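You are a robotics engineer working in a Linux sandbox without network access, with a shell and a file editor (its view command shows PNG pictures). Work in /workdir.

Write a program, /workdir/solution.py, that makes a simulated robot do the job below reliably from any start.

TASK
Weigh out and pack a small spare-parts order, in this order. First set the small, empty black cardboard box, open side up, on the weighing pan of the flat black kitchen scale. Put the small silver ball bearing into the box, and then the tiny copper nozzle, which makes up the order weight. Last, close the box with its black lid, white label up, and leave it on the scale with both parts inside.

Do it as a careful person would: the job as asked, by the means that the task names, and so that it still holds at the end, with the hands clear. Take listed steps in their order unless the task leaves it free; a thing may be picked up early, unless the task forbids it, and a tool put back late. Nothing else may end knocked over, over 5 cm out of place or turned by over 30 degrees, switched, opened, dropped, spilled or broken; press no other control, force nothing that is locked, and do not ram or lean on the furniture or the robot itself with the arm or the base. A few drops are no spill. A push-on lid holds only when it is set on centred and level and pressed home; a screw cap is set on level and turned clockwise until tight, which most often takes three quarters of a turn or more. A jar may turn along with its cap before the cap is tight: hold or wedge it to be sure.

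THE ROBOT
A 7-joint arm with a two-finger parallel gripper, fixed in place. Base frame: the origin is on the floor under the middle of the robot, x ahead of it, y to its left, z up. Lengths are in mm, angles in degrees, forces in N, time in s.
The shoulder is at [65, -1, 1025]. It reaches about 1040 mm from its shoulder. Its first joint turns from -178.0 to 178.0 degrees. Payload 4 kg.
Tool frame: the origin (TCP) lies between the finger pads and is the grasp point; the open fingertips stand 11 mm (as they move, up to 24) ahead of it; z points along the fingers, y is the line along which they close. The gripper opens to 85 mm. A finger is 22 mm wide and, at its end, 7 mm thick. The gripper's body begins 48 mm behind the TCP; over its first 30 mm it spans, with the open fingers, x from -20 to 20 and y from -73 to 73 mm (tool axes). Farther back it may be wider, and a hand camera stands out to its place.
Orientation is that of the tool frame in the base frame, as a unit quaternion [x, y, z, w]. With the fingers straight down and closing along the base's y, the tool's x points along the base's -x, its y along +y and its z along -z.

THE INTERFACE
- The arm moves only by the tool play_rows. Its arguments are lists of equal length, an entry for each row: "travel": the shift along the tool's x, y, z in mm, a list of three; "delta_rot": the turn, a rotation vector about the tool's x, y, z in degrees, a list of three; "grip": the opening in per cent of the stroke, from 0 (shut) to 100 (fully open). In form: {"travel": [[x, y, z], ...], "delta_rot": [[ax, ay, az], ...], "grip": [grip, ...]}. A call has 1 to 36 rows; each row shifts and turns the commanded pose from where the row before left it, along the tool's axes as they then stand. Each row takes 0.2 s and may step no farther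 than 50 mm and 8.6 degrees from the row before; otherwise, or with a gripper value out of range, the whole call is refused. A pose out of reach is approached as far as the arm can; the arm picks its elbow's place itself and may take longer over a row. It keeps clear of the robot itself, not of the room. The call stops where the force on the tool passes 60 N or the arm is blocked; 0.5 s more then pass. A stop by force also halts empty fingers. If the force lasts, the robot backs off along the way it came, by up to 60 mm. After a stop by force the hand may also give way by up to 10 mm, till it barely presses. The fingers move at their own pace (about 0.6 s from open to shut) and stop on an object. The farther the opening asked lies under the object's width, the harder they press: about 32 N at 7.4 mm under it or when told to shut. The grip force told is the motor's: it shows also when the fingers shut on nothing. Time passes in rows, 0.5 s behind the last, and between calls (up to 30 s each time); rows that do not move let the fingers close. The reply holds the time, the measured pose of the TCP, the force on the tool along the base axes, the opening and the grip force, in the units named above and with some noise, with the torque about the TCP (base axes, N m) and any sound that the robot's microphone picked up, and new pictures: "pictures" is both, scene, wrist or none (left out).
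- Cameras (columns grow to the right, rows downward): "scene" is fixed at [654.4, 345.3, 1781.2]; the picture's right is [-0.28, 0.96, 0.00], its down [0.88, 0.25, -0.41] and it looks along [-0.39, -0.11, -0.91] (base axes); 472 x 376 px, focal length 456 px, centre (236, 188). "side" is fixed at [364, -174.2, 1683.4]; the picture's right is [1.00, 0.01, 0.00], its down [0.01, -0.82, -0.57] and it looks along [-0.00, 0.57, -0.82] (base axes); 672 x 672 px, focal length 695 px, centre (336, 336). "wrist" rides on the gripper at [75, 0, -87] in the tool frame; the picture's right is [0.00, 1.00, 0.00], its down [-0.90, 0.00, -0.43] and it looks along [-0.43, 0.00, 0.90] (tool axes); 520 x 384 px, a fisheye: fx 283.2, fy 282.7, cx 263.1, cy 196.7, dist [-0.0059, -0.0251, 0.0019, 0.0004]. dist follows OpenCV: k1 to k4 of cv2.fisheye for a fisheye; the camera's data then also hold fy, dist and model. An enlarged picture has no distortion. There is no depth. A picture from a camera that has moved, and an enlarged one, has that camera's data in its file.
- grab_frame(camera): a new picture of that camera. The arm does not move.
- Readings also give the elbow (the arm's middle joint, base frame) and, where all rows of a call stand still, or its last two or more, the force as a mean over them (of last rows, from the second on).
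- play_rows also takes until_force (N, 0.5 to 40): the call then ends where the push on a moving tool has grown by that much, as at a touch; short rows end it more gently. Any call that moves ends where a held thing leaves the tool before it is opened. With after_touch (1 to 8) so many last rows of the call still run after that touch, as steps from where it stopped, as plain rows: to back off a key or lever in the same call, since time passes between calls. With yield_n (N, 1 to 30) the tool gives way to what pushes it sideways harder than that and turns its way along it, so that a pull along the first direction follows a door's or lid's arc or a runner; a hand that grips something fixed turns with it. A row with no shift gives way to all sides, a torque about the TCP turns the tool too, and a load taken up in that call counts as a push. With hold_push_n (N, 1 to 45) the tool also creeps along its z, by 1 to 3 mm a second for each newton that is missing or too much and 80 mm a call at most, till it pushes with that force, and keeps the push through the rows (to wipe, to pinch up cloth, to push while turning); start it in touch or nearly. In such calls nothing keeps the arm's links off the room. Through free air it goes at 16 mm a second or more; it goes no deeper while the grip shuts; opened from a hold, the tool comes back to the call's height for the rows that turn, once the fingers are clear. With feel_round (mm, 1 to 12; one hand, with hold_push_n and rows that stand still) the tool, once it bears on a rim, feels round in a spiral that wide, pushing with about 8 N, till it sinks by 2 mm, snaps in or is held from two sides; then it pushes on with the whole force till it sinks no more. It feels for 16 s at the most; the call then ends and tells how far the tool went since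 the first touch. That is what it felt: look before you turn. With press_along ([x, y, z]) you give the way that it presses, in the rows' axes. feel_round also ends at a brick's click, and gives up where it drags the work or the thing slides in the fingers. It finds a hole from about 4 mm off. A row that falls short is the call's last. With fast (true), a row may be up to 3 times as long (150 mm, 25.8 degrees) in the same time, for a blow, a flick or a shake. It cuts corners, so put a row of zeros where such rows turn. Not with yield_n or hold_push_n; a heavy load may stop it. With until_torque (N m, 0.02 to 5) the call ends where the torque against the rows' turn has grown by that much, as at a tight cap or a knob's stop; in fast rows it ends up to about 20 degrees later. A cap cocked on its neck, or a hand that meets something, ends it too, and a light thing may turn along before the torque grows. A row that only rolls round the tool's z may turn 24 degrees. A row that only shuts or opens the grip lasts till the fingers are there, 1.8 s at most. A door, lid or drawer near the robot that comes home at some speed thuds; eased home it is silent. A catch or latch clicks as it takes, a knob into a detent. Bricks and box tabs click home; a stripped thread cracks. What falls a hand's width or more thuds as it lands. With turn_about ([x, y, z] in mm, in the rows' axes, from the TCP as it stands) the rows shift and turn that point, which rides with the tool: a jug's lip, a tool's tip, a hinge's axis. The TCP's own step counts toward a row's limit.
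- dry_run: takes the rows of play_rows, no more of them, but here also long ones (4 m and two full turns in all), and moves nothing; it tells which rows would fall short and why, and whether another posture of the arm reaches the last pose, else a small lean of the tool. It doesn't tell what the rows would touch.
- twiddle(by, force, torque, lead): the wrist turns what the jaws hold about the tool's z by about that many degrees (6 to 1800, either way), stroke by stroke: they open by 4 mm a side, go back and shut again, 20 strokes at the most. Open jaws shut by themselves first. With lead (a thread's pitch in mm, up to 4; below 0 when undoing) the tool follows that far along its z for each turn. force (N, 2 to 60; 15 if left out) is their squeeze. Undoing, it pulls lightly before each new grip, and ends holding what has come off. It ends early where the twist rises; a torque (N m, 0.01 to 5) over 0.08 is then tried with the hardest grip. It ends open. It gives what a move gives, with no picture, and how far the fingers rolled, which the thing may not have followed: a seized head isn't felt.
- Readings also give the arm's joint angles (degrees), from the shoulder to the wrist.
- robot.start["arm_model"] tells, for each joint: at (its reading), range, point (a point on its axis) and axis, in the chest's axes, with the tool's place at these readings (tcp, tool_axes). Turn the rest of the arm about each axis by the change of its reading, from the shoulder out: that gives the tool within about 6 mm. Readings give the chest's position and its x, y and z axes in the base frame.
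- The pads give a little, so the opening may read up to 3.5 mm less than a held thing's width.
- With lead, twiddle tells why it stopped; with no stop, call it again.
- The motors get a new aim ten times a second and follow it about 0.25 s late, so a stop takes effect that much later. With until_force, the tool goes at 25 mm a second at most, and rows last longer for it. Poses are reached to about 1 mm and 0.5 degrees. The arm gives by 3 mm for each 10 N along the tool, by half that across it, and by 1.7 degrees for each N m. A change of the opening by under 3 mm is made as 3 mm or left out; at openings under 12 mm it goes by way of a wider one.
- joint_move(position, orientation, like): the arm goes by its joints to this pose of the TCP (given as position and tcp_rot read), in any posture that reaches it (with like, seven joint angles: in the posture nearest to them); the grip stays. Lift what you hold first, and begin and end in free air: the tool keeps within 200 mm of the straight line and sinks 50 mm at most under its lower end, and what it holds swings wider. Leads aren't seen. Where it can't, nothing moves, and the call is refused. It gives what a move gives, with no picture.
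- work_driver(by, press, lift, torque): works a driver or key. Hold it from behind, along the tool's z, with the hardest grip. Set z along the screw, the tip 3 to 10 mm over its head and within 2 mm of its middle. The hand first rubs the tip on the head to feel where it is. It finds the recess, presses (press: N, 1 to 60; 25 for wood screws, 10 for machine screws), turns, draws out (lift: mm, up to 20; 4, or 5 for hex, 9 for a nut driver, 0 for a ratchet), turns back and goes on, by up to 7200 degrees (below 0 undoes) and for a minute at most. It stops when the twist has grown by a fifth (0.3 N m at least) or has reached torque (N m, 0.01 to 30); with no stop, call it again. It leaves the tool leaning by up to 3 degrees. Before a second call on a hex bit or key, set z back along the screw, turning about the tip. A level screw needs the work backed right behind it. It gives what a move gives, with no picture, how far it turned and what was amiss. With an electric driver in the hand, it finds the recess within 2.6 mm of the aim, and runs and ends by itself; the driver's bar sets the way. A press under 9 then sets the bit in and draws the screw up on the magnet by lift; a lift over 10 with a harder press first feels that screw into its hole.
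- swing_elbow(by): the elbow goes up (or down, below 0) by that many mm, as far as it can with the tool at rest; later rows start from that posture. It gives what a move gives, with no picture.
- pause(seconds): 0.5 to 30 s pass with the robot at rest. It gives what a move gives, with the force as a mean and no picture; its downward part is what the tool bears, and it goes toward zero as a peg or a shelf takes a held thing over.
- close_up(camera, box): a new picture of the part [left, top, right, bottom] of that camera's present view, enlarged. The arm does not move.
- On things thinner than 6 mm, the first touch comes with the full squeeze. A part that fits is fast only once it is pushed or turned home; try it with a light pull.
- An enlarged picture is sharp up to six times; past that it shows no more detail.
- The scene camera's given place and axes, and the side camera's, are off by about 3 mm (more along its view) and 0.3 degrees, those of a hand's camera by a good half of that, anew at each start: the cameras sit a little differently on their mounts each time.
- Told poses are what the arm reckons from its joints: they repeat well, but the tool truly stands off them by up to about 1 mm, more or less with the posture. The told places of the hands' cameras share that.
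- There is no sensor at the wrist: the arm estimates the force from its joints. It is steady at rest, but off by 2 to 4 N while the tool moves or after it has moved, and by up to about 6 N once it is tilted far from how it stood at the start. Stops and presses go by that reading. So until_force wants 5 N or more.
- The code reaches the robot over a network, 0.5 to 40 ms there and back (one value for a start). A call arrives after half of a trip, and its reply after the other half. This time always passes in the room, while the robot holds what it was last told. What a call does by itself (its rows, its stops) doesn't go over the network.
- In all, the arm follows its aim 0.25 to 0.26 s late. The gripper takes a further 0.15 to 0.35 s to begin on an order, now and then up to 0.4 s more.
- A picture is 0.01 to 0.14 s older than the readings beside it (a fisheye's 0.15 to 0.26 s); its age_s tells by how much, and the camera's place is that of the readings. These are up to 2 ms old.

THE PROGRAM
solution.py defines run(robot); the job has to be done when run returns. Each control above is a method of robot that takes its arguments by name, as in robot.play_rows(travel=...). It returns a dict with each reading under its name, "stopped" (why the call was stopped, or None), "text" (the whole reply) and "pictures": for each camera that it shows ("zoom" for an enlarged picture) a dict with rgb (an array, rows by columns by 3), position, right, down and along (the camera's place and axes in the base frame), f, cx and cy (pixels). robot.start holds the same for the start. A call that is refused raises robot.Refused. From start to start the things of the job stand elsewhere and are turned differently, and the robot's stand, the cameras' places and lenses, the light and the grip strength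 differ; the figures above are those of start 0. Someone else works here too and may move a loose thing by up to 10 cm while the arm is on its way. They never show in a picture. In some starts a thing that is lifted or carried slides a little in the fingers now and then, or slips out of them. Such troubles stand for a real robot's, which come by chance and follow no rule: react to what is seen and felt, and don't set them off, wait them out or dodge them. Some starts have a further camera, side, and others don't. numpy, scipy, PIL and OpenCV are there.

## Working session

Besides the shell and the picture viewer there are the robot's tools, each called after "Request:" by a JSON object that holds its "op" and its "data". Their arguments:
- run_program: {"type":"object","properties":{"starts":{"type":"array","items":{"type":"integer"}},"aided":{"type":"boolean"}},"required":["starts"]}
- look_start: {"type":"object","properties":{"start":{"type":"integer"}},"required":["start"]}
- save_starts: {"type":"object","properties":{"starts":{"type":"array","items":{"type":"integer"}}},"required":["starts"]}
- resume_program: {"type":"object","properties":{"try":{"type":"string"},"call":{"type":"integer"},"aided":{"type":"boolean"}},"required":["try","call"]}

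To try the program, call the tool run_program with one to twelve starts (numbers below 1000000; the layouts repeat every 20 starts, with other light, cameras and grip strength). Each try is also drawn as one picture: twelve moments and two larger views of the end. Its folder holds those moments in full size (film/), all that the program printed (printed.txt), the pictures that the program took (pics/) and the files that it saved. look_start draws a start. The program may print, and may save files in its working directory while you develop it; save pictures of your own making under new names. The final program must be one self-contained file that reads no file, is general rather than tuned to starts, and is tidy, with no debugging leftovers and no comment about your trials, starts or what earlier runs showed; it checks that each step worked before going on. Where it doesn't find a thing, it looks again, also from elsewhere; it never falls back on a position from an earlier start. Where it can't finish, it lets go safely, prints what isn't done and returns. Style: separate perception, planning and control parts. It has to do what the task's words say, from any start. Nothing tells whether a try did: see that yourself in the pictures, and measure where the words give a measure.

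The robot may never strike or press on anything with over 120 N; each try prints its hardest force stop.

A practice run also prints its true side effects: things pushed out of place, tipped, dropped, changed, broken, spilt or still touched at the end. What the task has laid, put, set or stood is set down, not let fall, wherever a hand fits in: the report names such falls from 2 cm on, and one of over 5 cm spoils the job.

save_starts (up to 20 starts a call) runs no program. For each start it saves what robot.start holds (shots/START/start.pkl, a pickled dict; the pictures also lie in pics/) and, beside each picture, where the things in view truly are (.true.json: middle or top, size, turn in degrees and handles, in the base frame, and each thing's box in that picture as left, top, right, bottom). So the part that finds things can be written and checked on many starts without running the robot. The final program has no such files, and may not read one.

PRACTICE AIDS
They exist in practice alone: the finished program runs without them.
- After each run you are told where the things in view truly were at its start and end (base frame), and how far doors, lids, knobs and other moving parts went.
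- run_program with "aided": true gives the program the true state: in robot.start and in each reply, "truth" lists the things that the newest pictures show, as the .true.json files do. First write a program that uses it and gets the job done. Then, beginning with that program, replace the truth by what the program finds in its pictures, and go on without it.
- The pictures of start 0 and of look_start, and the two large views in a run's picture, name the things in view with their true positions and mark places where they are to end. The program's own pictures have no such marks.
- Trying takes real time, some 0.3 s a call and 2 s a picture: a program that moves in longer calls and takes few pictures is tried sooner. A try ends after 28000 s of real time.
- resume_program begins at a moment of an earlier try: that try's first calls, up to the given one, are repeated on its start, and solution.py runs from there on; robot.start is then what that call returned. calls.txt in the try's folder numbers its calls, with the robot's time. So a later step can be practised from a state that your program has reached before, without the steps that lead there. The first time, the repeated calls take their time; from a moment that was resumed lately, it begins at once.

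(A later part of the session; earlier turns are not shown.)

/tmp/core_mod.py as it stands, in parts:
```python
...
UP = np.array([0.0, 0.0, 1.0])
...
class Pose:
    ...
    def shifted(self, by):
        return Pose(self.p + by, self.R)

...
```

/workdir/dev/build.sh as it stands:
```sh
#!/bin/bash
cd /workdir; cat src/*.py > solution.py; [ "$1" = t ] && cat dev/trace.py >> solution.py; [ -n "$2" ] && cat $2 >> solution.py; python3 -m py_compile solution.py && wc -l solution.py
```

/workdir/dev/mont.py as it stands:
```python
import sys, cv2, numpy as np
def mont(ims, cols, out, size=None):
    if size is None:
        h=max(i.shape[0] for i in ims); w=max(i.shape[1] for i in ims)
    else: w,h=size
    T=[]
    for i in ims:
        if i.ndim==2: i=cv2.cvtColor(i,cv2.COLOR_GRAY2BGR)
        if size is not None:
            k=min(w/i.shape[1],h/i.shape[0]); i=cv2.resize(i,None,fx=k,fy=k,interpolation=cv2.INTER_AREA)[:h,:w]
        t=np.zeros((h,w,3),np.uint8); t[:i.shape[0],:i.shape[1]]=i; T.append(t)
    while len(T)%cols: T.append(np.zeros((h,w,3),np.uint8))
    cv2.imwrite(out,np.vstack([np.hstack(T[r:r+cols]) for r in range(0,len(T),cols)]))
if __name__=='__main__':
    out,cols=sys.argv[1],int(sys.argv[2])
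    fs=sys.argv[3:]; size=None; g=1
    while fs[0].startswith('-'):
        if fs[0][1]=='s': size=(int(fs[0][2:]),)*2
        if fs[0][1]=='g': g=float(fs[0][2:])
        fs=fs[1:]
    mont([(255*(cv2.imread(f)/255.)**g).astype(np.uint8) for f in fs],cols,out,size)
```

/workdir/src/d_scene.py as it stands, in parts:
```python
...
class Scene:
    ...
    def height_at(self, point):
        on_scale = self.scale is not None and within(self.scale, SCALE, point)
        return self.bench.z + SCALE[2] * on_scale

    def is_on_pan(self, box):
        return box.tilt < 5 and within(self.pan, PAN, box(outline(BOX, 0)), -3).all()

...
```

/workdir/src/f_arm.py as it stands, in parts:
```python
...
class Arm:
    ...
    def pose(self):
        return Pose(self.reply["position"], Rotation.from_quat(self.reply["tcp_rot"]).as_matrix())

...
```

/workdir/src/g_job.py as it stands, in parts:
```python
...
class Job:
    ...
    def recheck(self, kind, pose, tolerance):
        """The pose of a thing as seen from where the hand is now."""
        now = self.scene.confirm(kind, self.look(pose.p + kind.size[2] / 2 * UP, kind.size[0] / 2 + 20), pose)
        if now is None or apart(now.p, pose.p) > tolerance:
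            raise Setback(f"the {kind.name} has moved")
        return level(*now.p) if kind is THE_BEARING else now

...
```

```bash
cd /workdir && cat src/e_plan.py src/f_arm.py
```

```text
# ----------------------------------------------------------------------------- planning

SHOULDER, HAND_LENGTH = np.array([60.0, 0.0, 1025.0]), 309.5
REACH, EASY_REACH, MOST_ROLL = 724.0, 712.0, 140.0      # from shoulder to wrist; of the last joint
LOOK_HEIGHT, HOVER = 260.0, 42.0
CARRY = 24.0        # a carried thing's height over the pan: just above the box, so that a slip does no harm
USUAL_AZIMUTHS, ALL_AZIMUTHS = (10, 35, 60), (-40, -15, 10, 35, 60, 85, 110)

# A grip is the tool's pose in the thing's frame, and the thing's width between the pads.
Grip = namedtuple("Grip", "tool width")


def azimuth(point):
    return np.degrees(np.arctan2(point[1] - SHOULDER[1], point[0] - SHOULDER[0]))


def hand_frame(heading, lean=0.0):
    """Fingers down and camera towards the heading; a lean swings the fingertips that way too."""
    return turn(heading * UP) @ np.diag([1.0, -1.0, -1.0]) @ turn([0, lean, 0])


def lean_and_heading(tool):
    """Splits an orientation into a turn about a level axis and a heading near the arm's own."""
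    axis = np.cross(-UP, tool.R[:, 2])
    sine = max(np.linalg.norm(axis), 1e-9)
    lean = axis / sine * np.degrees(np.arctan2(sine, -tool.R[2, 2]))
    return lean, nearest(Pose(R=turn(-lean) @ tool.R).yaw, azimuth(tool.p))


def roll(tool):
    return abs(lean_and_heading(tool)[1] - azimuth(tool.p))


def reachable(tool, reach=REACH):
    return np.linalg.norm(tool([0, 0, -HAND_LENGTH]) - SHOULDER) < reach and roll(tool) < MOST_ROLL


def path(start, end, step):
    """Poses along a straight line; the hand turns the way that keeps its last joint in range."""
    (lean0, heading0), (lean1, heading1) = lean_and_heading(start), lean_and_heading(end)
    swing = abs(heading1 - heading0) + np.linalg.norm(lean1 - lean0)
    count = int(np.ceil(max(np.linalg.norm(end.p - start.p) / step, swing / 8, 1)))
    return [Pose(start.p + (end.p - start.p) * t,
                 turn(lean0 + (lean1 - lean0) * t) @ hand_frame(heading0 + (heading1 - heading0) * t))
            for t in np.arange(1, count + 1) / count]


def leaned_into_reach(tool, pivot):
    """The pose, leaned outwards about a point as little as is needed to reach it."""
    for lean in range(0, 45, 2):
        leaned = Pose(pivot, turn(lean * direction(azimuth(pivot) - 90))) @ tool.shifted(-pivot)
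        if reachable(leaned):
            break
    return leaned


def look_pose(point, height):
    """The camera looks straight down from a height over the point, or from as near as it gets."""
    R = hand_frame(azimuth(point), CAMERA_PITCH)
    tool = Pose(point + height * UP - R @ CAMERA_PLACE, R)
    while not reachable(tool, EASY_REACH) and apart(tool.p, SHOULDER) > 400:
        tool = tool.shifted(-5 * direction(azimuth(point)))
    return tool


def survey_poses(azimuths):
    """Places from which the camera looks down on the bench in front of the robot."""
    rings = [(400, 560)[::(-1) ** i] for i in range(len(azimuths))]
    return [look_pose(SHOULDER + radius * direction(angle), 265)
            for angle, radii in zip(azimuths, rings) for radius in radii]


def crowding(points, obstacles, margin):
    """How far, on average, points come nearer than a margin to the columns under the obstacles."""
    if not len(obstacles):
        return 0.0
    offset = points[:, None] - obstacles
    offset[..., 2] = offset[..., 2].clip(0)
    return np.mean(np.clip(margin - np.linalg.norm(offset, axis=2).min(1), 0, None))


def hand_crowding(tool, opening, obstacles):
    tip, half = fingertip(opening), opening / 2
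    fingers = [(x, side * y, z) for x in (-11, 0, 11) for side in (-1, 1)
               for y, z in ((half, tip), (half + FINGER_END, tip), (half + FINGER_THICK, tip - 6))]
    body = [(x, y, -48) for x in (-30, 30) for y in (-73, 0, 73)] + [(100, y, -70) for y in (-25, 25)]
    return 40 * crowding(tool(fingers), obstacles, 7) + 3 * crowding(tool(body), obstacles, 12)


def grips(kind, lying):
    """All ways to take a thing, each with a cost. The pads stay upright whatever the lean."""
    if lying:
        ways = [(heading, kind.size[1], 0) for heading in (0, 180)]
    elif kind is THE_BOX or kind is THE_LID:
        ways = [(heading, kind.size[1 - heading // 90 % 2], 25 * (heading // 90 % 2)) for heading in range(0, 360, 90)]
    else:
        ways = [(heading, kind.size[1], 0) for heading in range(0, 360, 15)]
    for heading, width, cost in ways:
        for lean in range(0, 46, 3):
            along = {THE_NOZZLE.name: 5 - lean / 3, THE_BEARING.name: -lean / 3}.get(kind.name, 0)
            along, R = np.clip(along, -6, 6), hand_frame(heading, lean)
            height = (1.0 if lying else kind.clear) + (FINGER_WIDTH / 2 - 3 + along) * np.sin(np.radians(lean))
            yield Grip(Pose(height * UP - R @ [along, 0, fingertip(width)], R), width), cost + lean


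def plan_grip(kind, pose, obstacles, floor, goals=(), lying=False):
    """The cheapest grip that the arm reaches, here and with the thing at one of the goals."""
    obstacles = obstacles[obstacles[:, 2] > floor + 3]
    best, least, done = None, np.inf, set()
    for grip, cost in grips(kind, lying):
        tool = pose @ grip.tool
        heading = round(grip.tool.yaw)
        if heading in done or not reachable(tool.shifted(HOVER * UP)) or not reachable(tool, EASY_REACH):
            continue
        if goals and not any(reachable(goal @ grip.tool) for goal in goals):
            continue
        done.add(heading)
        cost += hand_crowding(tool, grip.width + 12, obstacles) + 0.05 * roll(tool)
        if cost < least:
            best, least = grip, cost
    if best is None:
        return None
    tips = (pose @ best.tool)(outline([FINGER_WIDTH - 6, best.width + 2 * FINGER_END], fingertip(best.width)))
    return best._replace(tool=best.tool.shifted(max(0.0, floor + 1 - tips[:, 2].min()) * UP))


def plan_detour(start, end, obstacles):
    """A point near the start by which a carried thing keeps best clear of the obstacles."""
    ahead = np.degrees(np.arctan2(end[1] - start[1], end[0] - start[0]))
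    far = min(100.0, apart(start, end) / 2)

    def cost(angle):
        via = start + far * direction(ahead + angle)
        points = np.vstack([np.linspace(start, via, 6), np.linspace(via, via + (end - via) * 0.6, 8)])
        return crowding(points, obstacles[obstacles[:, 2] > start[2]], 50) + abs(angle) / 30

    return start + far * direction(ahead + min(range(-90, 91, 15), key=cost))


def handiest(poses, grip):
    """Of several poses for a held thing, the one that suits the arm best."""
    return min(poses, key=lambda pose: 1000 * (not reachable(pose @ grip.tool)) + roll(pose @ grip.tool))


def both_ways(pose):
    return [pose, pose @ level(0, 0, 0, 180)]


def plan_drop(kind, grip, box, others):
    """The tool's pose that holds a part just over the box's floor, fingers and part clear of all else."""
    inner, radius = BOX[:2] / 2 - WALL, kind.size[0] / 2
    along = grip.tool.inverse()(kind.size[2] / 2 * UP)[0]
    fingers = np.array([FINGER_WIDTH / 2, (grip.width + 3) / 2 + FINGER_END])
    places = np.dstack(np.mgrid[-20:20.1:0.5, -14:14.1:0.5]).reshape(-1, 2)
    inward = box.inverse()(SHOULDER)[:2]
    best, most = None, -np.inf
    for heading in range(0, 360, 90):
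        tcps = places - along * direction(heading)[:2]
        room = np.minimum((inner - abs(tcps) - fingers[::-1 if heading % 180 else 1]).min(1),
                          (inner - abs(places) - radius).min(1))
        for other in others:
            room = np.minimum(room, np.linalg.norm(places - box.inverse()(other.p)[:2], axis=1) - radius - BEARING[0] / 2)
        aside = np.linalg.norm(places, axis=1) + 0.1 * places[:, 0] * np.sign(inward[0])
        merit = np.minimum(room, 4.0) if others else np.minimum(room, 2.5) + 0.05 * aside
        tips = box([*tcps[np.argmax(merit)], 10.0])
        tool = Pose(tips + fingertip(grip.width) * UP, hand_frame(box.yaw + heading))
        if roll(tool) < MOST_ROLL and merit.max() - roll(tool) / 1000 > most:
            best, most = leaned_into_reach(tool, tips), merit.max() - roll(tool) / 1000
    return best


def plan_closing(box, grip):
    """Tool poses that hook one inner corner of the tilted lid over the rim and then level it.

    The hooked corner draws the box into line, so that the far walls come down outside it.
    Returns the pose above the box, the poses of the hooking, and the pose with the lid home.
    """
    box = min(both_ways(box), key=lambda pose: abs(nearest(pose.yaw - azimuth(pose.p), 0)))
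    way_round = box.inverse() @ handiest(both_ways(box.shifted(20 * UP)), grip)
    rim_corner = BOX * [-0.5, -0.5, 1]
    lid_corner = (LID - 2 * LID_WALL) * [-0.5, -0.5, 0]

    def tool(inwards, height, tilt):
        corner = Pose(rim_corner + [inwards, inwards, height], turn(np.array([6.5, -5.0, 0]) * tilt))
        return box @ corner @ Pose(-lid_corner, way_round.R) @ grip.tool

    hooking = [tool(-2.5, height, 1) for height in np.linspace(6, -3, 5)[1:]]
    hooking += [tool(inwards, -3, 1) for inwards in np.linspace(-2.5, 1, 5)[1:]]
    hooking += [tool(1 + 0.8 * t, -3, 1 - t) for t in np.linspace(0, 1, 9)[1:]]
    return tool(-2.5, 6, 1), hooking, tool(1.8, LID_WALL - LID[2], 0)


# ----------------------------------------------------------------------------- control

class Setback(Exception):
    """A step didn't go as planned; the job looks again and goes on from what it sees."""


class GiveUp(Exception):
    """The job can't be finished."""


class Arm:
    """Moves the hand to poses in the base frame and takes pictures with its camera."""

    def __init__(self, robot):
        self.robot, self.reply = robot, robot.start
        self.aim, self.asked, self.gripping = self.pose, FULL_OPENING, False
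        self.lens = robot.start["pictures"]["wrist"]

    @property
    def pose(self):
        return Pose(self.reply["position"], Rotation.from_quat(self.reply["tcp_rot"]).as_matrix())

    @property
    def holds(self):
        return self.reply["gripper_force"] > 4 and self.reply["width"] > self.asked + 1.5

    def off_by(self, pose):
        """The distance from a pose, with a degree counted as a millimetre."""
        return max(np.linalg.norm(self.pose.p - pose.p), np.linalg.norm(turn_of(self.pose.R.T @ pose.R)))

    def follow(self, poses, until_force=None):
        """Runs through poses; returns whether a touch ended the move."""
        options = {"until_force": until_force} if until_force else {}
        for first in range(0, len(poses), 36):
            part = poses[first:first + 36]
            rows = [a.inverse() @ b for a, b in zip([self.aim] + part, part)]
            self.reply = self.robot.play_rows(
                travel=[row.p.tolist() for row in rows], delta_rot=[turn_of(row.R).tolist() for row in rows],
                grip=[100 * self.asked / FULL_OPENING] * len(rows), **options)
            stopped, short = self.reply["stopped"], self.off_by(part[-1]) > 8
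            self.aim = self.pose if stopped or short else part[-1]
            if self.gripping and not self.holds:
                self.gripping = False
                raise Setback("the thing slipped out of the fingers")
            if stopped and until_force:
                return True
            if stopped or short:
                raise Setback(stopped or "the arm fell short")
        return False

    def move(self, pose, step=40.0):
        """Goes straight to a pose through free air and comes to rest there."""
        self.follow(path(self.aim, pose, step) + [pose])
        if self.off_by(pose) > 2:
            self.aim = self.pose

    def settle(self, pose):
        """Goes to a nearby pose and takes out what the joints fall short by."""
        self.move(pose, 20)
        for _ in range(2):
            if self.off_by(pose) > 0.7:
                self.aim = self.pose
                self.move(pose)

    def feel(self, pose, force=7.0, step=1.5):
        """Goes slowly towards a pose; returns whether it touched something on the way."""
        return self.follow(path(self.aim, pose, step), force)

    def rise(self, by, step=20.0):
        above = self.aim.shifted(by * UP)
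        self.move(leaned_into_reach(above, above([0, 0, fingertip(self.asked)])), step)

    def jaws(self, opening):
        self.asked, self.gripping = opening, False
        self.follow([self.aim])

    def grip(self, opening):
        """Closes the jaws; returns whether there is something between them."""
        self.jaws(opening)
        self.gripping = self.holds
        return self.gripping

    def unwind(self, pose):
        """Goes to a pose by the joints, into a posture with the elbow up and room to turn."""
        try:
            self.reply = self.robot.joint_move(
                position=pose.p.tolist(), orientation=Rotation.from_matrix(pose.R).as_quat().tolist(),
                like=[azimuth(pose.p), 10, 0, 80, 0, 70, 0])
            self.aim = self.pose
        except self.robot.Refused:
            pass
        self.move(pose)

    def picture(self, point=None, radius=None):
        """An enlarged picture of the ground round a point, or of most of what the camera sees."""
        box = [123, 20, 403, 270]
        if point is not None:
            ray = (self.pose @ MOUNT).inverse()(point)
            aside = max(np.hypot(ray[0], ray[1]), 1e-6)
            middle = ray[:2] / aside * np.arctan2(aside, ray[2]) * self.lens["f"] + [self.lens["cx"], self.lens["cy"]]
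            half = self.lens["f"] * np.arctan(radius / np.linalg.norm(ray))
            limit = np.array(self.lens["rgb"].shape[1::-1])
            box = [int(v) for v in (*np.clip(middle - half, 0, limit - 30), *np.clip(middle + half, 30, limit))]
        return self.robot.close_up(camera="wrist", box=box)["pictures"]["zoom"]
```

```bash
cd /workdir && cat src/g_job.py dev/trace.py dev/load.py
```

```text
# ----------------------------------------------------------------------------- the job

# A thing in the hand: how it is held, where it was taken from, and what stands round that place.
Held = namedtuple("Held", "kind grip origin obstacles")


class Job:
    """Looks at how far the order has come, does the next step, and looks again."""

    MOST_STEPS = 16

    def __init__(self, robot):
        self.arm, self.mount, self.scene = Arm(robot), MOUNT, None
        self.overview = []          # the latest views of the whole bench
        self.places = {}            # where each thing was last seen or let go
        self.box, self.inside, self.held = None, {}, None
        self.lid_taken, self.left = False, "the box is not on the scale"

    def do(self):
        self.get_bearings()
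        for _ in range(self.MOST_STEPS):
            try:
                step = self.next_step()
                if step is None:
                    return
                step()
            except Setback as setback:
                print(f"Trying again: {setback}.")
                self.let_go()
        raise GiveUp("too many setbacks")

    # Looking.

    def look(self, point=None, radius=None):
        return View(self.arm.picture(point, radius), self.arm.pose, self.mount)

    def look_down(self, point, radius=150, height=LOOK_HEIGHT):
        self.arm.asked = FULL_OPENING
        self.arm.move(look_pose(point, height))
        return self.look(point, radius)

    def survey(self, azimuths):
        """Pictures of the bench from above, each with the tool's pose."""
        shots, poses = [], survey_poses(azimuths)
        self.arm.asked = FULL_OPENING
        if self.arm.pose.p[2] < poses[0].p[2] - 60:
            self.arm.move(look_pose(self.arm.pose.p * [1, 1, 0] + SHOULDER[2] * UP, 265))
        self.arm.unwind(poses[0])
        for pose in poses:
            self.arm.move(pose, 48)
            shots.append((self.arm.picture(), self.arm.pose))
        return shots

    def get_bearings(self):
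        """Calibrates the camera, measures the bench and finds the scale."""
        for azimuths in (USUAL_AZIMUTHS, ALL_AZIMUTHS):
            shots = self.survey(azimuths)
            self.mount = calibrate_mount([picture for picture, _ in shots])
            self.overview = [View(picture, tool, self.mount) for picture, tool in shots]
            self.scene = Scene(measure_bench(self.overview))
            if any(self.scene.find_scale(view, view.middle(self.scene.bench.z), 220) for view in self.overview[::-1]):
                return
        raise GiveUp("the scale was not found")

    def likely_places(self, kind):
        """Places to look for a thing: where it was, on the scale, and wherever a survey shows one."""
        if kind.name in self.places:
            yield self.places[kind.name]
        for azimuths in (None, USUAL_AZIMUTHS, ALL_AZIMUTHS):
            if azimuths:
                self.overview = [View(*shot, self.mount) for shot in self.survey(azimuths)]
            elif kind.name in self.places:
                continue
            found = [self.scene.find(kind, view, view.middle(self.scene.bench.z), 280, True) for view in self.overview]
            for one in distinct(filter(None, found), 60, 3):
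                yield one.pose.p
            yield self.scene.pan.p

    def locate(self, kind):
        """A thing's exact pose, and a wide view from straight above it."""
        for place in self.likely_places(kind):
            for _ in range(4):
                view = self.look_down(place * [1, 1, 0] + self.scene.bench.z * UP)
                rough = (self.scene.find(kind, view, place, 16, True)
                         or self.scene.find(kind, view, place, 120, True))
                if rough is None:
                    break
                place, aside = rough.pose.p, apart(rough.pose.p, place)
                exact = aside < 25 and self.scene.find(kind, self.look(place, 50), place, 12)
                if exact:
                    self.places[kind.name] = exact.pose.p
                    return exact.pose, view
        raise GiveUp(f"the {kind.name} was not found")

    def next_step(self):
        """Checks the state of the order and returns the step that is due, or None when it is done."""
        if self.lid_taken:
            lid = self.lid_on_box()
            if lid is not None:
                return None if is_closed(lid, self.box) else self.close_box
        self.box, view = self.locate(THE_BOX)
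        if apart(self.box.p, self.scene.pan.p) < 120:
            self.scene.find_scale(view, self.scene.scale.p, 110)
        self.inside = self.scene.contents(self.look(self.box.p, 50), self.box)
        if not self.scene.is_on_pan(self.box):
            self.left = "the box is not on the scale's pan"
            return self.set_box
        for kind in (THE_BEARING, THE_NOZZLE):
            if kind.name not in self.inside:
                self.left = f"the {kind.name} is not in the box, and the box is open"
                return lambda: self.put_in(kind)
        self.left = "the box is not closed"
        return self.close_box

    def lid_on_box(self):
        """The lid's pose if it lies on the box, well or badly."""
        view = self.look_down(self.box.p, 65, 170)
        lid = self.scene.find(THE_LID, view, self.box.p, 35)
        if lid is None or lid.pose.p[2] < self.box.p[2] + 2:
            return None
        self.places[THE_LID.name] = lid.pose.p
        return lid.pose

    # Handling.

    def pick(self, kind, goals=()):
        """Takes a thing and lifts it, making sure up to the last moment that it hasn't been moved."""
        arm, scene = self.arm, self.scene
        pose, view = self.locate(kind)
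        obstacles = scene.obstacles(view, kind, pose)
        if kind is not THE_BOX:
            obstacles = np.vstack([obstacles, [self.box(a) for a, _, _ in pieces(outline(BOX, BOX[2]), 0, 3)]])
        lying = kind is THE_NOZZLE and is_lying(self.look(pose.p, 50), scene.bench, pose)
        if kind is THE_BEARING:
            pose = level(*pose.p)
        grip = plan_grip(kind, pose, obstacles, scene.height_at(pose.p), goals, lying)
        if grip is None:
            raise GiveUp(f"the {kind.name} is out of reach")
        arm.asked = grip.width + 12
        arm.move((pose @ grip.tool).shifted(HOVER * UP))
        pose = self.recheck(kind, pose, 6)
        arm.settle((pose @ grip.tool).shifted(20 * UP))
        if arm.feel(pose @ grip.tool, 9, 4) and arm.off_by(pose @ grip.tool) > 4:
            raise Setback(f"the fingers met something on the way to the {kind.name}")
        pose = self.recheck(kind, pose, 4)
        arm.settle(pose @ grip.tool)
        if not arm.grip(grip.width - kind.squeeze):
            raise Setback(f"the fingers missed the {kind.name}")
        self.held = Held(kind, grip, pose, obstacles)

    def recheck(self, kind, pose, tolerance):
        """The pose of a thing as seen from where the hand is now."""
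        now = self.scene.confirm(kind, self.look(pose.p + kind.size[2] / 2 * UP, kind.size[0] / 2 + 20), pose)
        if now is None or apart(now.p, pose.p) > tolerance:
            raise Setback(f"the {kind.name} has moved")
        return level(*now.p) if kind is THE_BEARING else now

    def carry(self, goal):
        """Lifts the held thing to the height of a goal and takes it there, round what is in the way."""
        arm, grip = self.arm, self.held.grip
        start = np.append(self.held.origin.p[:2], max(goal.p[2], self.held.origin.p[2] + 8))
        via = plan_detour(start, goal.p, self.held.obstacles)
        lifted = arm.aim.shifted((start[2] - self.held.origin.p[2]) * UP)
        arm.move(lifted, 15)
        arm.move(leaned_into_reach(lifted.shifted(via - start), via), 28)
        arm.move(leaned_into_reach(goal @ grip.tool, goal.p), 28)

    def set_down(self, pose):
        """Lowers the held thing until it touches at about this pose, lets go and rises."""
        arm, grip = self.arm, self.held.grip
        arm.move((pose @ grip.tool).shifted(8 * UP), 15)
        if not arm.feel((pose @ grip.tool).shifted(-6 * UP)):
            raise Setback(f"there is nothing under the {self.held.kind.name}")
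        arm.move(arm.aim.shifted(0.7 * UP))
        self.release(grip.width + 12)

    def release(self, opening):
        self.arm.jaws(opening)
        self.places[self.held.kind.name], self.held = self.arm.pose([0, 0, fingertip(opening)]), None
        self.arm.rise(HOVER)

    def let_go(self):
        """Puts back what is still in the hand, and takes the open hand clear of the things."""
        try:
            if self.held and self.arm.gripping:
                origin = self.held.origin
                above = np.append(origin.p[:2], self.scene.pan.p[2] + CARRY)
                self.arm.rise(max(0.0, above[2] - (self.arm.aim @ self.held.grip.tool.inverse()).p[2]))
                self.arm.move(Pose(above, origin.R) @ self.held.grip.tool, 28)
                self.set_down(origin)
                return
        except Setback as setback:
            print(f"Letting go: {setback}.")
        if self.held:
            self.release(self.held.grip.width + 6)
        else:
            self.arm.rise(HOVER)

    def box_ahead(self, tool):
        """Carries the held thing to just short of the box and returns the box's exact pose."""
        thing = tool @ self.held.grip.tool.inverse()
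        back = self.box.p - 65 * direction(lean_and_heading(tool)[1]) + CARRY * UP
        self.carry(Pose(back, thing.R))
        return self.recheck_box()

    def recheck_box(self):
        view = self.look(self.box.p + BOX[2] / 2 * UP, 45)
        box = self.scene.confirm(THE_BOX, view, self.box)
        if box is None or not self.scene.is_on_pan(box):
            raise Setback("the box has moved")
        self.box = box
        return box

    # The steps.

    def set_box(self):
        self.pick(THE_BOX, both_ways(self.scene.pan.shifted(12 * UP)))
        goal = handiest(both_ways(self.scene.pan), self.held.grip)
        self.carry(goal.shifted(12 * UP))
        self.set_down(goal)

    def put_in(self, kind):
        arm, others = self.arm, list(self.inside.values())
        self.pick(kind)
        grip = self.held.grip
        box = self.box_ahead(plan_drop(kind, grip, self.box, others))
        tool = plan_drop(kind, grip, box, others)
        arm.move(leaned_into_reach(tool.shifted((CARRY - 6) * UP), tool.p), 25)
        arm.settle(tool.shifted(12 * UP))
        if arm.feel(tool) and arm.pose.p[2] > tool.p[2] + 8:
            raise Setback(f"the {kind.name} met something over the box")
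        self.release(grip.width + 3)

    def close_box(self):
        arm = self.arm
        self.lid_taken = True
        self.pick(THE_LID, both_ways(self.box.shifted(CARRY * UP)))
        goal = handiest(both_ways(self.box.shifted(CARRY * UP)), self.held.grip)
        box = self.box_ahead(goal @ self.held.grip.tool)
        for _ in range(3):
            self.measure_lid()
            above, hooking, home = plan_closing(box, self.held.grip)
            arm.move(above.shifted(3 * UP), 25)
            self.measure_lid()
            above, hooking, home = plan_closing(box, self.held.grip)
            arm.settle(above)
            arm.follow(hooking)
            arm.feel(home.shifted(-5 * UP), 10, 1)
            if is_closed(self.measure_lid(), box):
                arm.move(arm.aim.shifted(0.7 * UP))
                return self.release(self.held.grip.width + 12)
            arm.move(Pose(arm.aim.p + (above.p[2] + 6 - arm.aim.p[2]) * UP, arm.aim.R), 5)
            arm.move(Pose(box.p - 65 * direction(lean_and_heading(home)[1]) + CARRY * UP, goal.R) @ self.held.grip.tool, 25)
            box = self.recheck_box()
        raise Setback("the lid doesn't go on")

    def measure_lid(self):
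        """Measures how the lid sits in the fingers, which squash it a little; returns its pose."""
        grip = self.held.grip
        guess = self.arm.pose @ grip.tool.inverse()
        across = abs(grip.tool.R[:, 1]).round()
        lid = fit_lid(self.look(guess.p + LID[2] / 2 * UP, 48), guess, 0.03 * across)
        if lid.score < THE_LID.trust:
            raise Setback("the lid has shifted in the fingers")
        self.held = self.held._replace(grip=grip._replace(tool=lid.pose.inverse() @ self.arm.pose))
        return lid.pose


def run(robot):
    job = Job(robot)
    try:
        job.do()
        print("Done: the box stands closed on the scale with the bearing and the nozzle in it.")
    except (GiveUp, Setback, robot.Refused) as reason:
        try:
            job.let_go()
        except (Setback, robot.Refused) as trouble:
            print(f"The hand could not be taken clear: {trouble}.")
        print(f"Not done: {job.left} ({reason}).")


# ---- dev tracing (never in the final file)
import time as _time, traceback as _tb, pickle as _pk
_LOG = open("log.txt", "w")
_T = {}
_NM = {"box": "nozzle box", "lid": "nozzle box lid", "bearing": "ball bearing", "nozzle": "copper nozzle"}
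def _log(*a): print(*a, file=_LOG, flush=True)
def _f(x):
    if isinstance(x, Pose):
        return f"[{x.p[0]:.1f} {x.p[1]:.1f} {x.p[2]:.1f} y{x.yaw:.1f} t{x.tilt:.1f}]"
    if isinstance(x, Kind): return x.name
    if isinstance(x, View): return f"V{getattr(x, 'n', '')}"
    if isinstance(x, Sighting): return f"{x.score:.2f}{_f(x.pose)}"
    if isinstance(x, Grip): return f"grip{_f(x.tool)}w{x.width}"
    if isinstance(x, np.ndarray): return str(x.round(1)) if x.size < 5 else f"arr{x.shape}"
    if isinstance(x, (list, tuple)): return "(" + ",".join(_f(y) for y in x[:3]) + ")"
    if isinstance(x, dict): return "{" + ",".join(k + _f(v) for k, v in x.items()) + "}"
    if isinstance(x, (float, np.floating)): return f"{x:.2f}"
    if isinstance(x, (Job, Scene, Arm)): return ""
    return str(x)[:60] if not callable(x) else getattr(x, "__name__", "")
def _tr(name):
    t = _T.get(_NM.get(name, ""))
    return f" TRUE {t['centre']} y{t['yaw']} t{t['tilt']} foot{t['foot_top_z'][0]}" if t else ""
def _wrap(owner, name):
    f = owner[name] if isinstance(owner, dict) else getattr(owner, name)
    def g(*a, **k):
        t0 = _time.time()
        kn = [x.name for x in a if isinstance(x, Kind)] or {"measure_lid": ["lid"], "recheck_box": ["box"], "lid_on_box": ["lid"]}.get(name)
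        try: r = f(*a, **k)
        except Exception as e:
            _log(f"{name}({' '.join(map(_f, a))}) RAISED {type(e).__name__} {e}" + (_tr(kn[0]) if kn else "")); raise
        _log(f"{name}({' '.join(map(_f, a))}) -> {_f(r)} {_time.time() - t0:.1f}s" + (_tr(kn[0]) if kn else ""))
        return r
    if isinstance(owner, dict): owner[name] = g
    else: setattr(owner, name, g)
for _n in "find find_scale confirm contents".split(): _wrap(Scene, _n)
for _n in "next_step locate pick measure_lid recheck_box lid_on_box let_go".split(): _wrap(Job, _n)
for _n in "plan_grip plan_drop plan_detour is_lying is_closed measure_bench calibrate_mount".split(): _wrap(globals(), _n)
_V = []
_vi = View.__init__
def _vinit(self, picture, tool, mount):
    _vi(self, picture, tool, mount); self.n = len(_V)
    _V.append(dict(pic=dict(picture, rgb=picture["rgb"].astype(np.uint8)), p=tool.p, R=tool.R, mount=mount.p, truth=dict(_T)))
View.__init__ = _vinit
class _R:
    def __init__(s, r):
        s.r, s.start, s.Refused, s.n = r, r.start, r.Refused, 0
    def __getattr__(s, name):
        def g(**k):
            rep = getattr(s.r, name)(**k); s.n += 1
            for t in rep.get("truth") or []: _T[t["name"]] = t
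            if "position" in rep:
                P = Pose(rep["position"], Rotation.from_quat(rep["tcp_rot"]).as_matrix())
                extra = [l[:90] for l in rep["text"].split("\n") if "reach" in l or "sound" in l or "hear" in l]
                _log(f"   #{s.n} {name[:5]} n{len(k.get('grip', []))} {_f(P)} w{rep['width']}/{rep['gripper_force']} F{rep['wrist_force']} j3={rep['joint angles'][2]} j4={rep['joint angles'][3]} t{rep['time_s']} {(rep['stopped'] or '')[:50]} {extra or ''}")
            return rep
        return g
_run = run
def run(robot):
    try: _run(_R(robot))
    except Exception:
        _log(_tb.format_exc()); raise
    finally:
        for v in _V: v["pic"]["rgb"] = cv2.imencode(".png", v["pic"]["rgb"])[1]
        _pk.dump(_V, open("views.pkl", "wb"))
import glob,pickle,sys,os,numpy as np,cv2
sys.path.insert(0,'/workdir/dev')
from mont import mont
def core(upto='z'):
    src=''.join(open(f).read() for f in sorted(glob.glob('/workdir/src/*.py')) if os.path.basename(f)[0]<=upto)
    open('/tmp/core_mod.py','w').write(src); ns={}
    exec(compile(src,'/tmp/core_mod.py','exec'),ns); return ns
def shots(run): return pickle.load(open(f'/workdir/runs/{run}/shots.pkl','rb'))
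RUNS=[f'008_start{i}' for i in (0,1,2,3,6,7,8,12,14,18)]
def draw(view,edges,pose,good=None,g=0.7,k=1):
    im=(255*(view.rgb[...,::-1]/255.)**g).astype(np.uint8).copy()
    if k!=1: im=cv2.resize(im,None,fx=k,fy=k,interpolation=cv2.INTER_CUBIC)
    for i,(a,b,s) in enumerate(edges):
        pa,pb=[tuple((((view.project(pose(p))+0.5)*k-0.5)*16).round().astype(int).tolist()) for p in (a,b)]
        cv2.line(im,pa,pb,(0,255,0) if good is None or good[i]>0.15 else (0,0,255),1,cv2.LINE_AA,4)
    return im
def views(ns,run):
    S=shots(run); m=ns['calibrate_mount']([s['pic'] for s in S if s['tag']=='survey'])
    for s in S: s['v']=ns['View'](s['pic'],ns['Pose'](s['p'],s['R']),m)
    return S,m
def true(ns,s,name):
    t=s['truth'][name]; yaw=t['yaw']+(90 if 'scale' in name else 0)
    return ns['level'](*t['centre'][:2],t['foot_top_z'][0],yaw)
np.set_printoptions(precision=2,suppress=True,linewidth=200)
```

```bash
cd /workdir && ls runs/009_start0 && grep -E "^(confirm|measure_lid|plan_detour|plan_grip|measure_bench|is_closed)" runs/009_start0/log.txt | cut -c1-230 | head -50
```

```text
calls.txt
film
film.png
log.txt
pics
printed.txt
solution.py
views.pkl
measure_bench((V1,V2,V3)) -> (878.11,0.44,0.17) 2.1s
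plan_grip(box [332.1 342.1 880.9 y146.6 t0.0] arr(1085, 3) 878.11 ([409.8 507.3 908.1 y45.0 t0.0],[409.8 507.3 908.1 y-135.0 t0.0]) False) -> grip[0.0 0.0 25.8 y180.0 t0.0]w39.5 0.0s TRUE [331.0, 342.0, 887.0] y-33.0 t0 foot880.0
confirm( box V12 [332.1 342.1 880.9 y146.6 t0.0]) -> [331.7 342.4 880.3 y146.7 t0.0] 0.2s TRUE [331.0, 342.0, 887.0] y-33.0 t0 foot880.0
confirm( box V13 [331.7 342.4 880.3 y146.7 t0.0]) -> [331.7 342.4 879.9 y146.7 t0.0] 0.1s TRUE [331.0, 342.0, 887.0] y-33.0 t0 foot880.0
plan_detour([331.7 342.4 908.1] [409.8 507.3 908.1] arr(1085, 3)) -> [370.7 424.8 908.1] 0.0s
plan_grip(bearing [582.1 99.3 880.3 y0.0 t0.0] arr(438, 3) 878.11 () False) -> grip[0.0 0.0 26.3 y30.0 t0.0]w22.0 0.0s TRUE [581.0, 100.0, 883.0] y-64.0 t0 foot880.0
confirm( bearing V19 [582.1 99.3 880.3 y0.0 t0.0]) -> [582.2 99.2 880.4 y0.0 t0.3] 0.0s TRUE [581.0, 100.0, 883.0] y-64.0 t0 foot880.0
confirm( bearing V20 [582.2 99.2 880.4 y0.0 t0.0]) -> [581.9 99.5 880.2 y-0.0 t0.2] 0.0s TRUE [581.0, 100.0, 883.0] y-64.0 t0 foot880.0
plan_detour([581.9  99.5 921.9] [455.4 461.3 921.9] arr(438, 3)) -> [647.2 175.3 921.9] 0.0s
plan_grip(bearing [477.4 430.3 880.1 y0.0 t0.0] arr(2114, 3) 878.11 () False) -> grip[0.0 0.0 26.3 y135.0 t0.0]w22.0 0.0s TRUE [476.0, 431.0, 883.0] y25.0 t0 foot880.0
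confirm( bearing V27 [477.4 430.3 880.1 y0.0 t0.0]) -> [477.7 430.4 880.7 y-0.0 t0.3] 0.0s TRUE [476.0, 431.0, 883.0] y25.0 t0 foot880.0
confirm( bearing V28 [477.7 430.4 880.7 y0.0 t0.0]) -> [477.6 430.4 880.4 y-0.0 t0.3] 0.0s TRUE [476.0, 431.0, 883.0] y25.0 t0 foot880.0
plan_detour([477.6 430.4 922.3] [455.5 462.1 922.3] arr(2114, 3)) -> [466.5 446.3 922.3] 0.0s
confirm( box V29 [409.7 508.2 898.3 y44.8 t0.0]) -> [409.9 507.9 897.2 y44.8 t0.0] 0.1s TRUE [409.0, 508.0, 905.0] y45.0 t0 foot898.0
plan_grip(nozzle [606.4 150.8 878.1 y49.4 t0.0] arr(305, 3) 878.11 () False) -> grip[-3.5 3.5 28.1 y-45.0 t0.0]w8.0 0.0s TRUE [605.0, 151.0, 886.0] y-85.0 t0 foot880.0
confirm( nozzle V36 [606.4 150.8 878.1 y49.4 t0.0]) -> [604.8 150.3 878.1 y49.4 t0.0] 0.0s TRUE [605.0, 151.0, 886.0] y-85.0 t0 foot880.0
confirm( nozzle V37 [604.8 150.3 878.1 y49.4 t0.0]) -> [604.7 150.4 878.1 y49.4 t0.0] 0.0s TRUE [605.0, 151.0, 886.0] y-85.0 t0 foot880.0
plan_detour([604.7 150.4 922. ] [363.8 461.9 922. ] arr(305, 3)) -> [642.6 242.9 922. ] 0.0s
confirm( box V38 [409.9 507.7 898.0 y44.8 t0.0]) -> [409.3 508.0 898.9 y44.8 t0.0] 0.1s TRUE [409.0, 508.0, 905.0] y45.0 t0 foot898.0
plan_grip(lid [536.9 198.9 880.7 y132.2 t0.6] arr(164, 3) 878.11 ([409.7 507.9 921.9 y44.9 t0.0],[409.7 507.9 921.9 y-135.1 t0.0]) False) -> grip[0.0 0.0 25.1 y180.0 t0.0]w44.8 0.0s TRUE [536.0, 199.0, 886.0] y132.0 t0 foot880.0
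confirm( lid V44 [536.9 198.9 880.7 y132.2 t0.6]) -> [536.6 198.5 880.6 y132.4 t0.2] 0.0s TRUE [536.0, 199.0, 886.0] y132.0 t0 foot880.0
confirm( lid V45 [536.6 198.5 880.6 y132.4 t0.2]) -> [536.6 199.0 880.2 y132.4 t0.1] 0.0s TRUE [536.0, 199.0, 886.0] y132.0 t0 foot880.0
plan_detour([536.6 199.  921.9] [363.6 462.  921.9] arr(164, 3)) -> [530.8 298.8 921.9] 0.0s
plan_grip(lid [536.4 246.6 880.8 y132.6 t0.5] arr(125, 3) 878.11 ([409.6 508.1 921.9 y44.8 t0.0],[409.6 508.1 921.9 y-135.2 t0.0]) False) -> grip[0.0 0.0 25.1 y180.0 t0.0]w44.8 0.0s TRUE [535.0, 247.0, 886.0] y133.0 t0 foot880.0
confirm( lid V53 [536.4 246.6 880.8 y132.6 t0.5]) -> [536.1 246.0 880.3 y132.7 t0.1] 0.0s TRUE [535.0, 247.0, 886.0] y133.0 t0 foot880.0
confirm( lid V54 [536.1 246.0 880.3 y132.7 t0.1]) -> [536.4 246.8 880.0 y132.8 t0.1] 0.0s TRUE [535.0, 247.0, 886.0] y133.0 t0 foot880.0
plan_detour([536.4 246.8 921.9] [363.5 462.3 921.9] arr(125, 3)) -> [473.8 324.8 921.9] 0.0s
plan_grip(lid [538.4 246.4 881.0 y138.1 t0.5] arr(120, 3) 878.11 ([409.7 508.1 921.7 y44.8 t0.0],[409.7 508.1 921.7 y-135.2 t0.0]) False) -> grip[0.0 0.0 25.1 y180.0 t0.0]w44.8 0.0s TRUE [537.0, 247.0, 886.0] y138.0 t0 foot880.0
confirm( lid V61 [538.4 246.4 881.0 y138.1 t0.5]) -> [537.8 246.2 880.1 y138.2 t0.1] 0.0s TRUE [537.0, 247.0, 886.0] y138.0 t0 foot880.0
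confirm( lid V62 [537.8 246.2 880.1 y138.2 t0.1]) -> [537.8 246.3 880.2 y138.2 t0.2] 0.0s TRUE [537.0, 247.0, 886.0] y138.0 t0 foot880.0
plan_detour([537.8 246.3 921.7] [363.6 462.3 921.7] arr(120, 3)) -> [475.  324.1 921.7] 0.0s
confirm( box V63 [409.7 508.1 897.7 y44.8 t0.0]) -> [409.1 507.7 897.9 y44.8 t0.0] 0.0s TRUE [409.0, 508.0, 905.0] y45.0 t0 foot898.0
measure_lid() -> [363.2 462.2 917.6 y-135.4 t0.2] 0.7s TRUE [362.0, 462.0, 924.0] y-135.0 t0 foot917.0
measure_lid() -> [408.2 504.0 924.4 y-135.3 t8.4] 0.7s TRUE [408.0, 503.0, 931.0] y-135.0 t9 foot919.0
measure_lid() -> [409.9 511.4 901.8 y-135.2 t0.4] 0.7s TRUE [409.0, 512.0, 908.0] y-135.0 t0 foot901.0
is_closed([409.9 511.4 901.8 y-135.2 t0.4] [409.1 507.7 897.9 y44.8 t0.0]) -> True 0.0s
is_closed([410.1 511.4 903.0 y-135.2 t0.5] [409.1 507.7 897.9 y44.8 t0.0]) -> True 0.0s
```

```bash
cd /workdir && python3 - <<'E'
import re
p='src/d_scene.py'; s=open(p).read()
s=s.replace('''    def is_on_pan(self, box):''','''    def learn_height(self, pose):
        """Corrects the bench's height by a thing that lies flat and was measured from close by."""
        error = pose.p[2] - self.height_at(pose.p)
        if abs(error) < 6 and pose.tilt < 2:
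            self.bench = self.bench._replace(z=self.bench.z + error)
            self.scale = self.scale.shifted(error * UP)

    def is_on_pan(self, box):''')
open(p,'w').write(s)
p='src/g_job.py'; s=open(p).read()
s=s.replace('''        pose = self.recheck(kind, pose, 4)
''','''        pose = self.recheck(kind, pose, 4)
        scene.learn_height(pose)
''')
open(p,'w').write(s)
E
dev/build.sh t
```

```text
1169 solution.py
```

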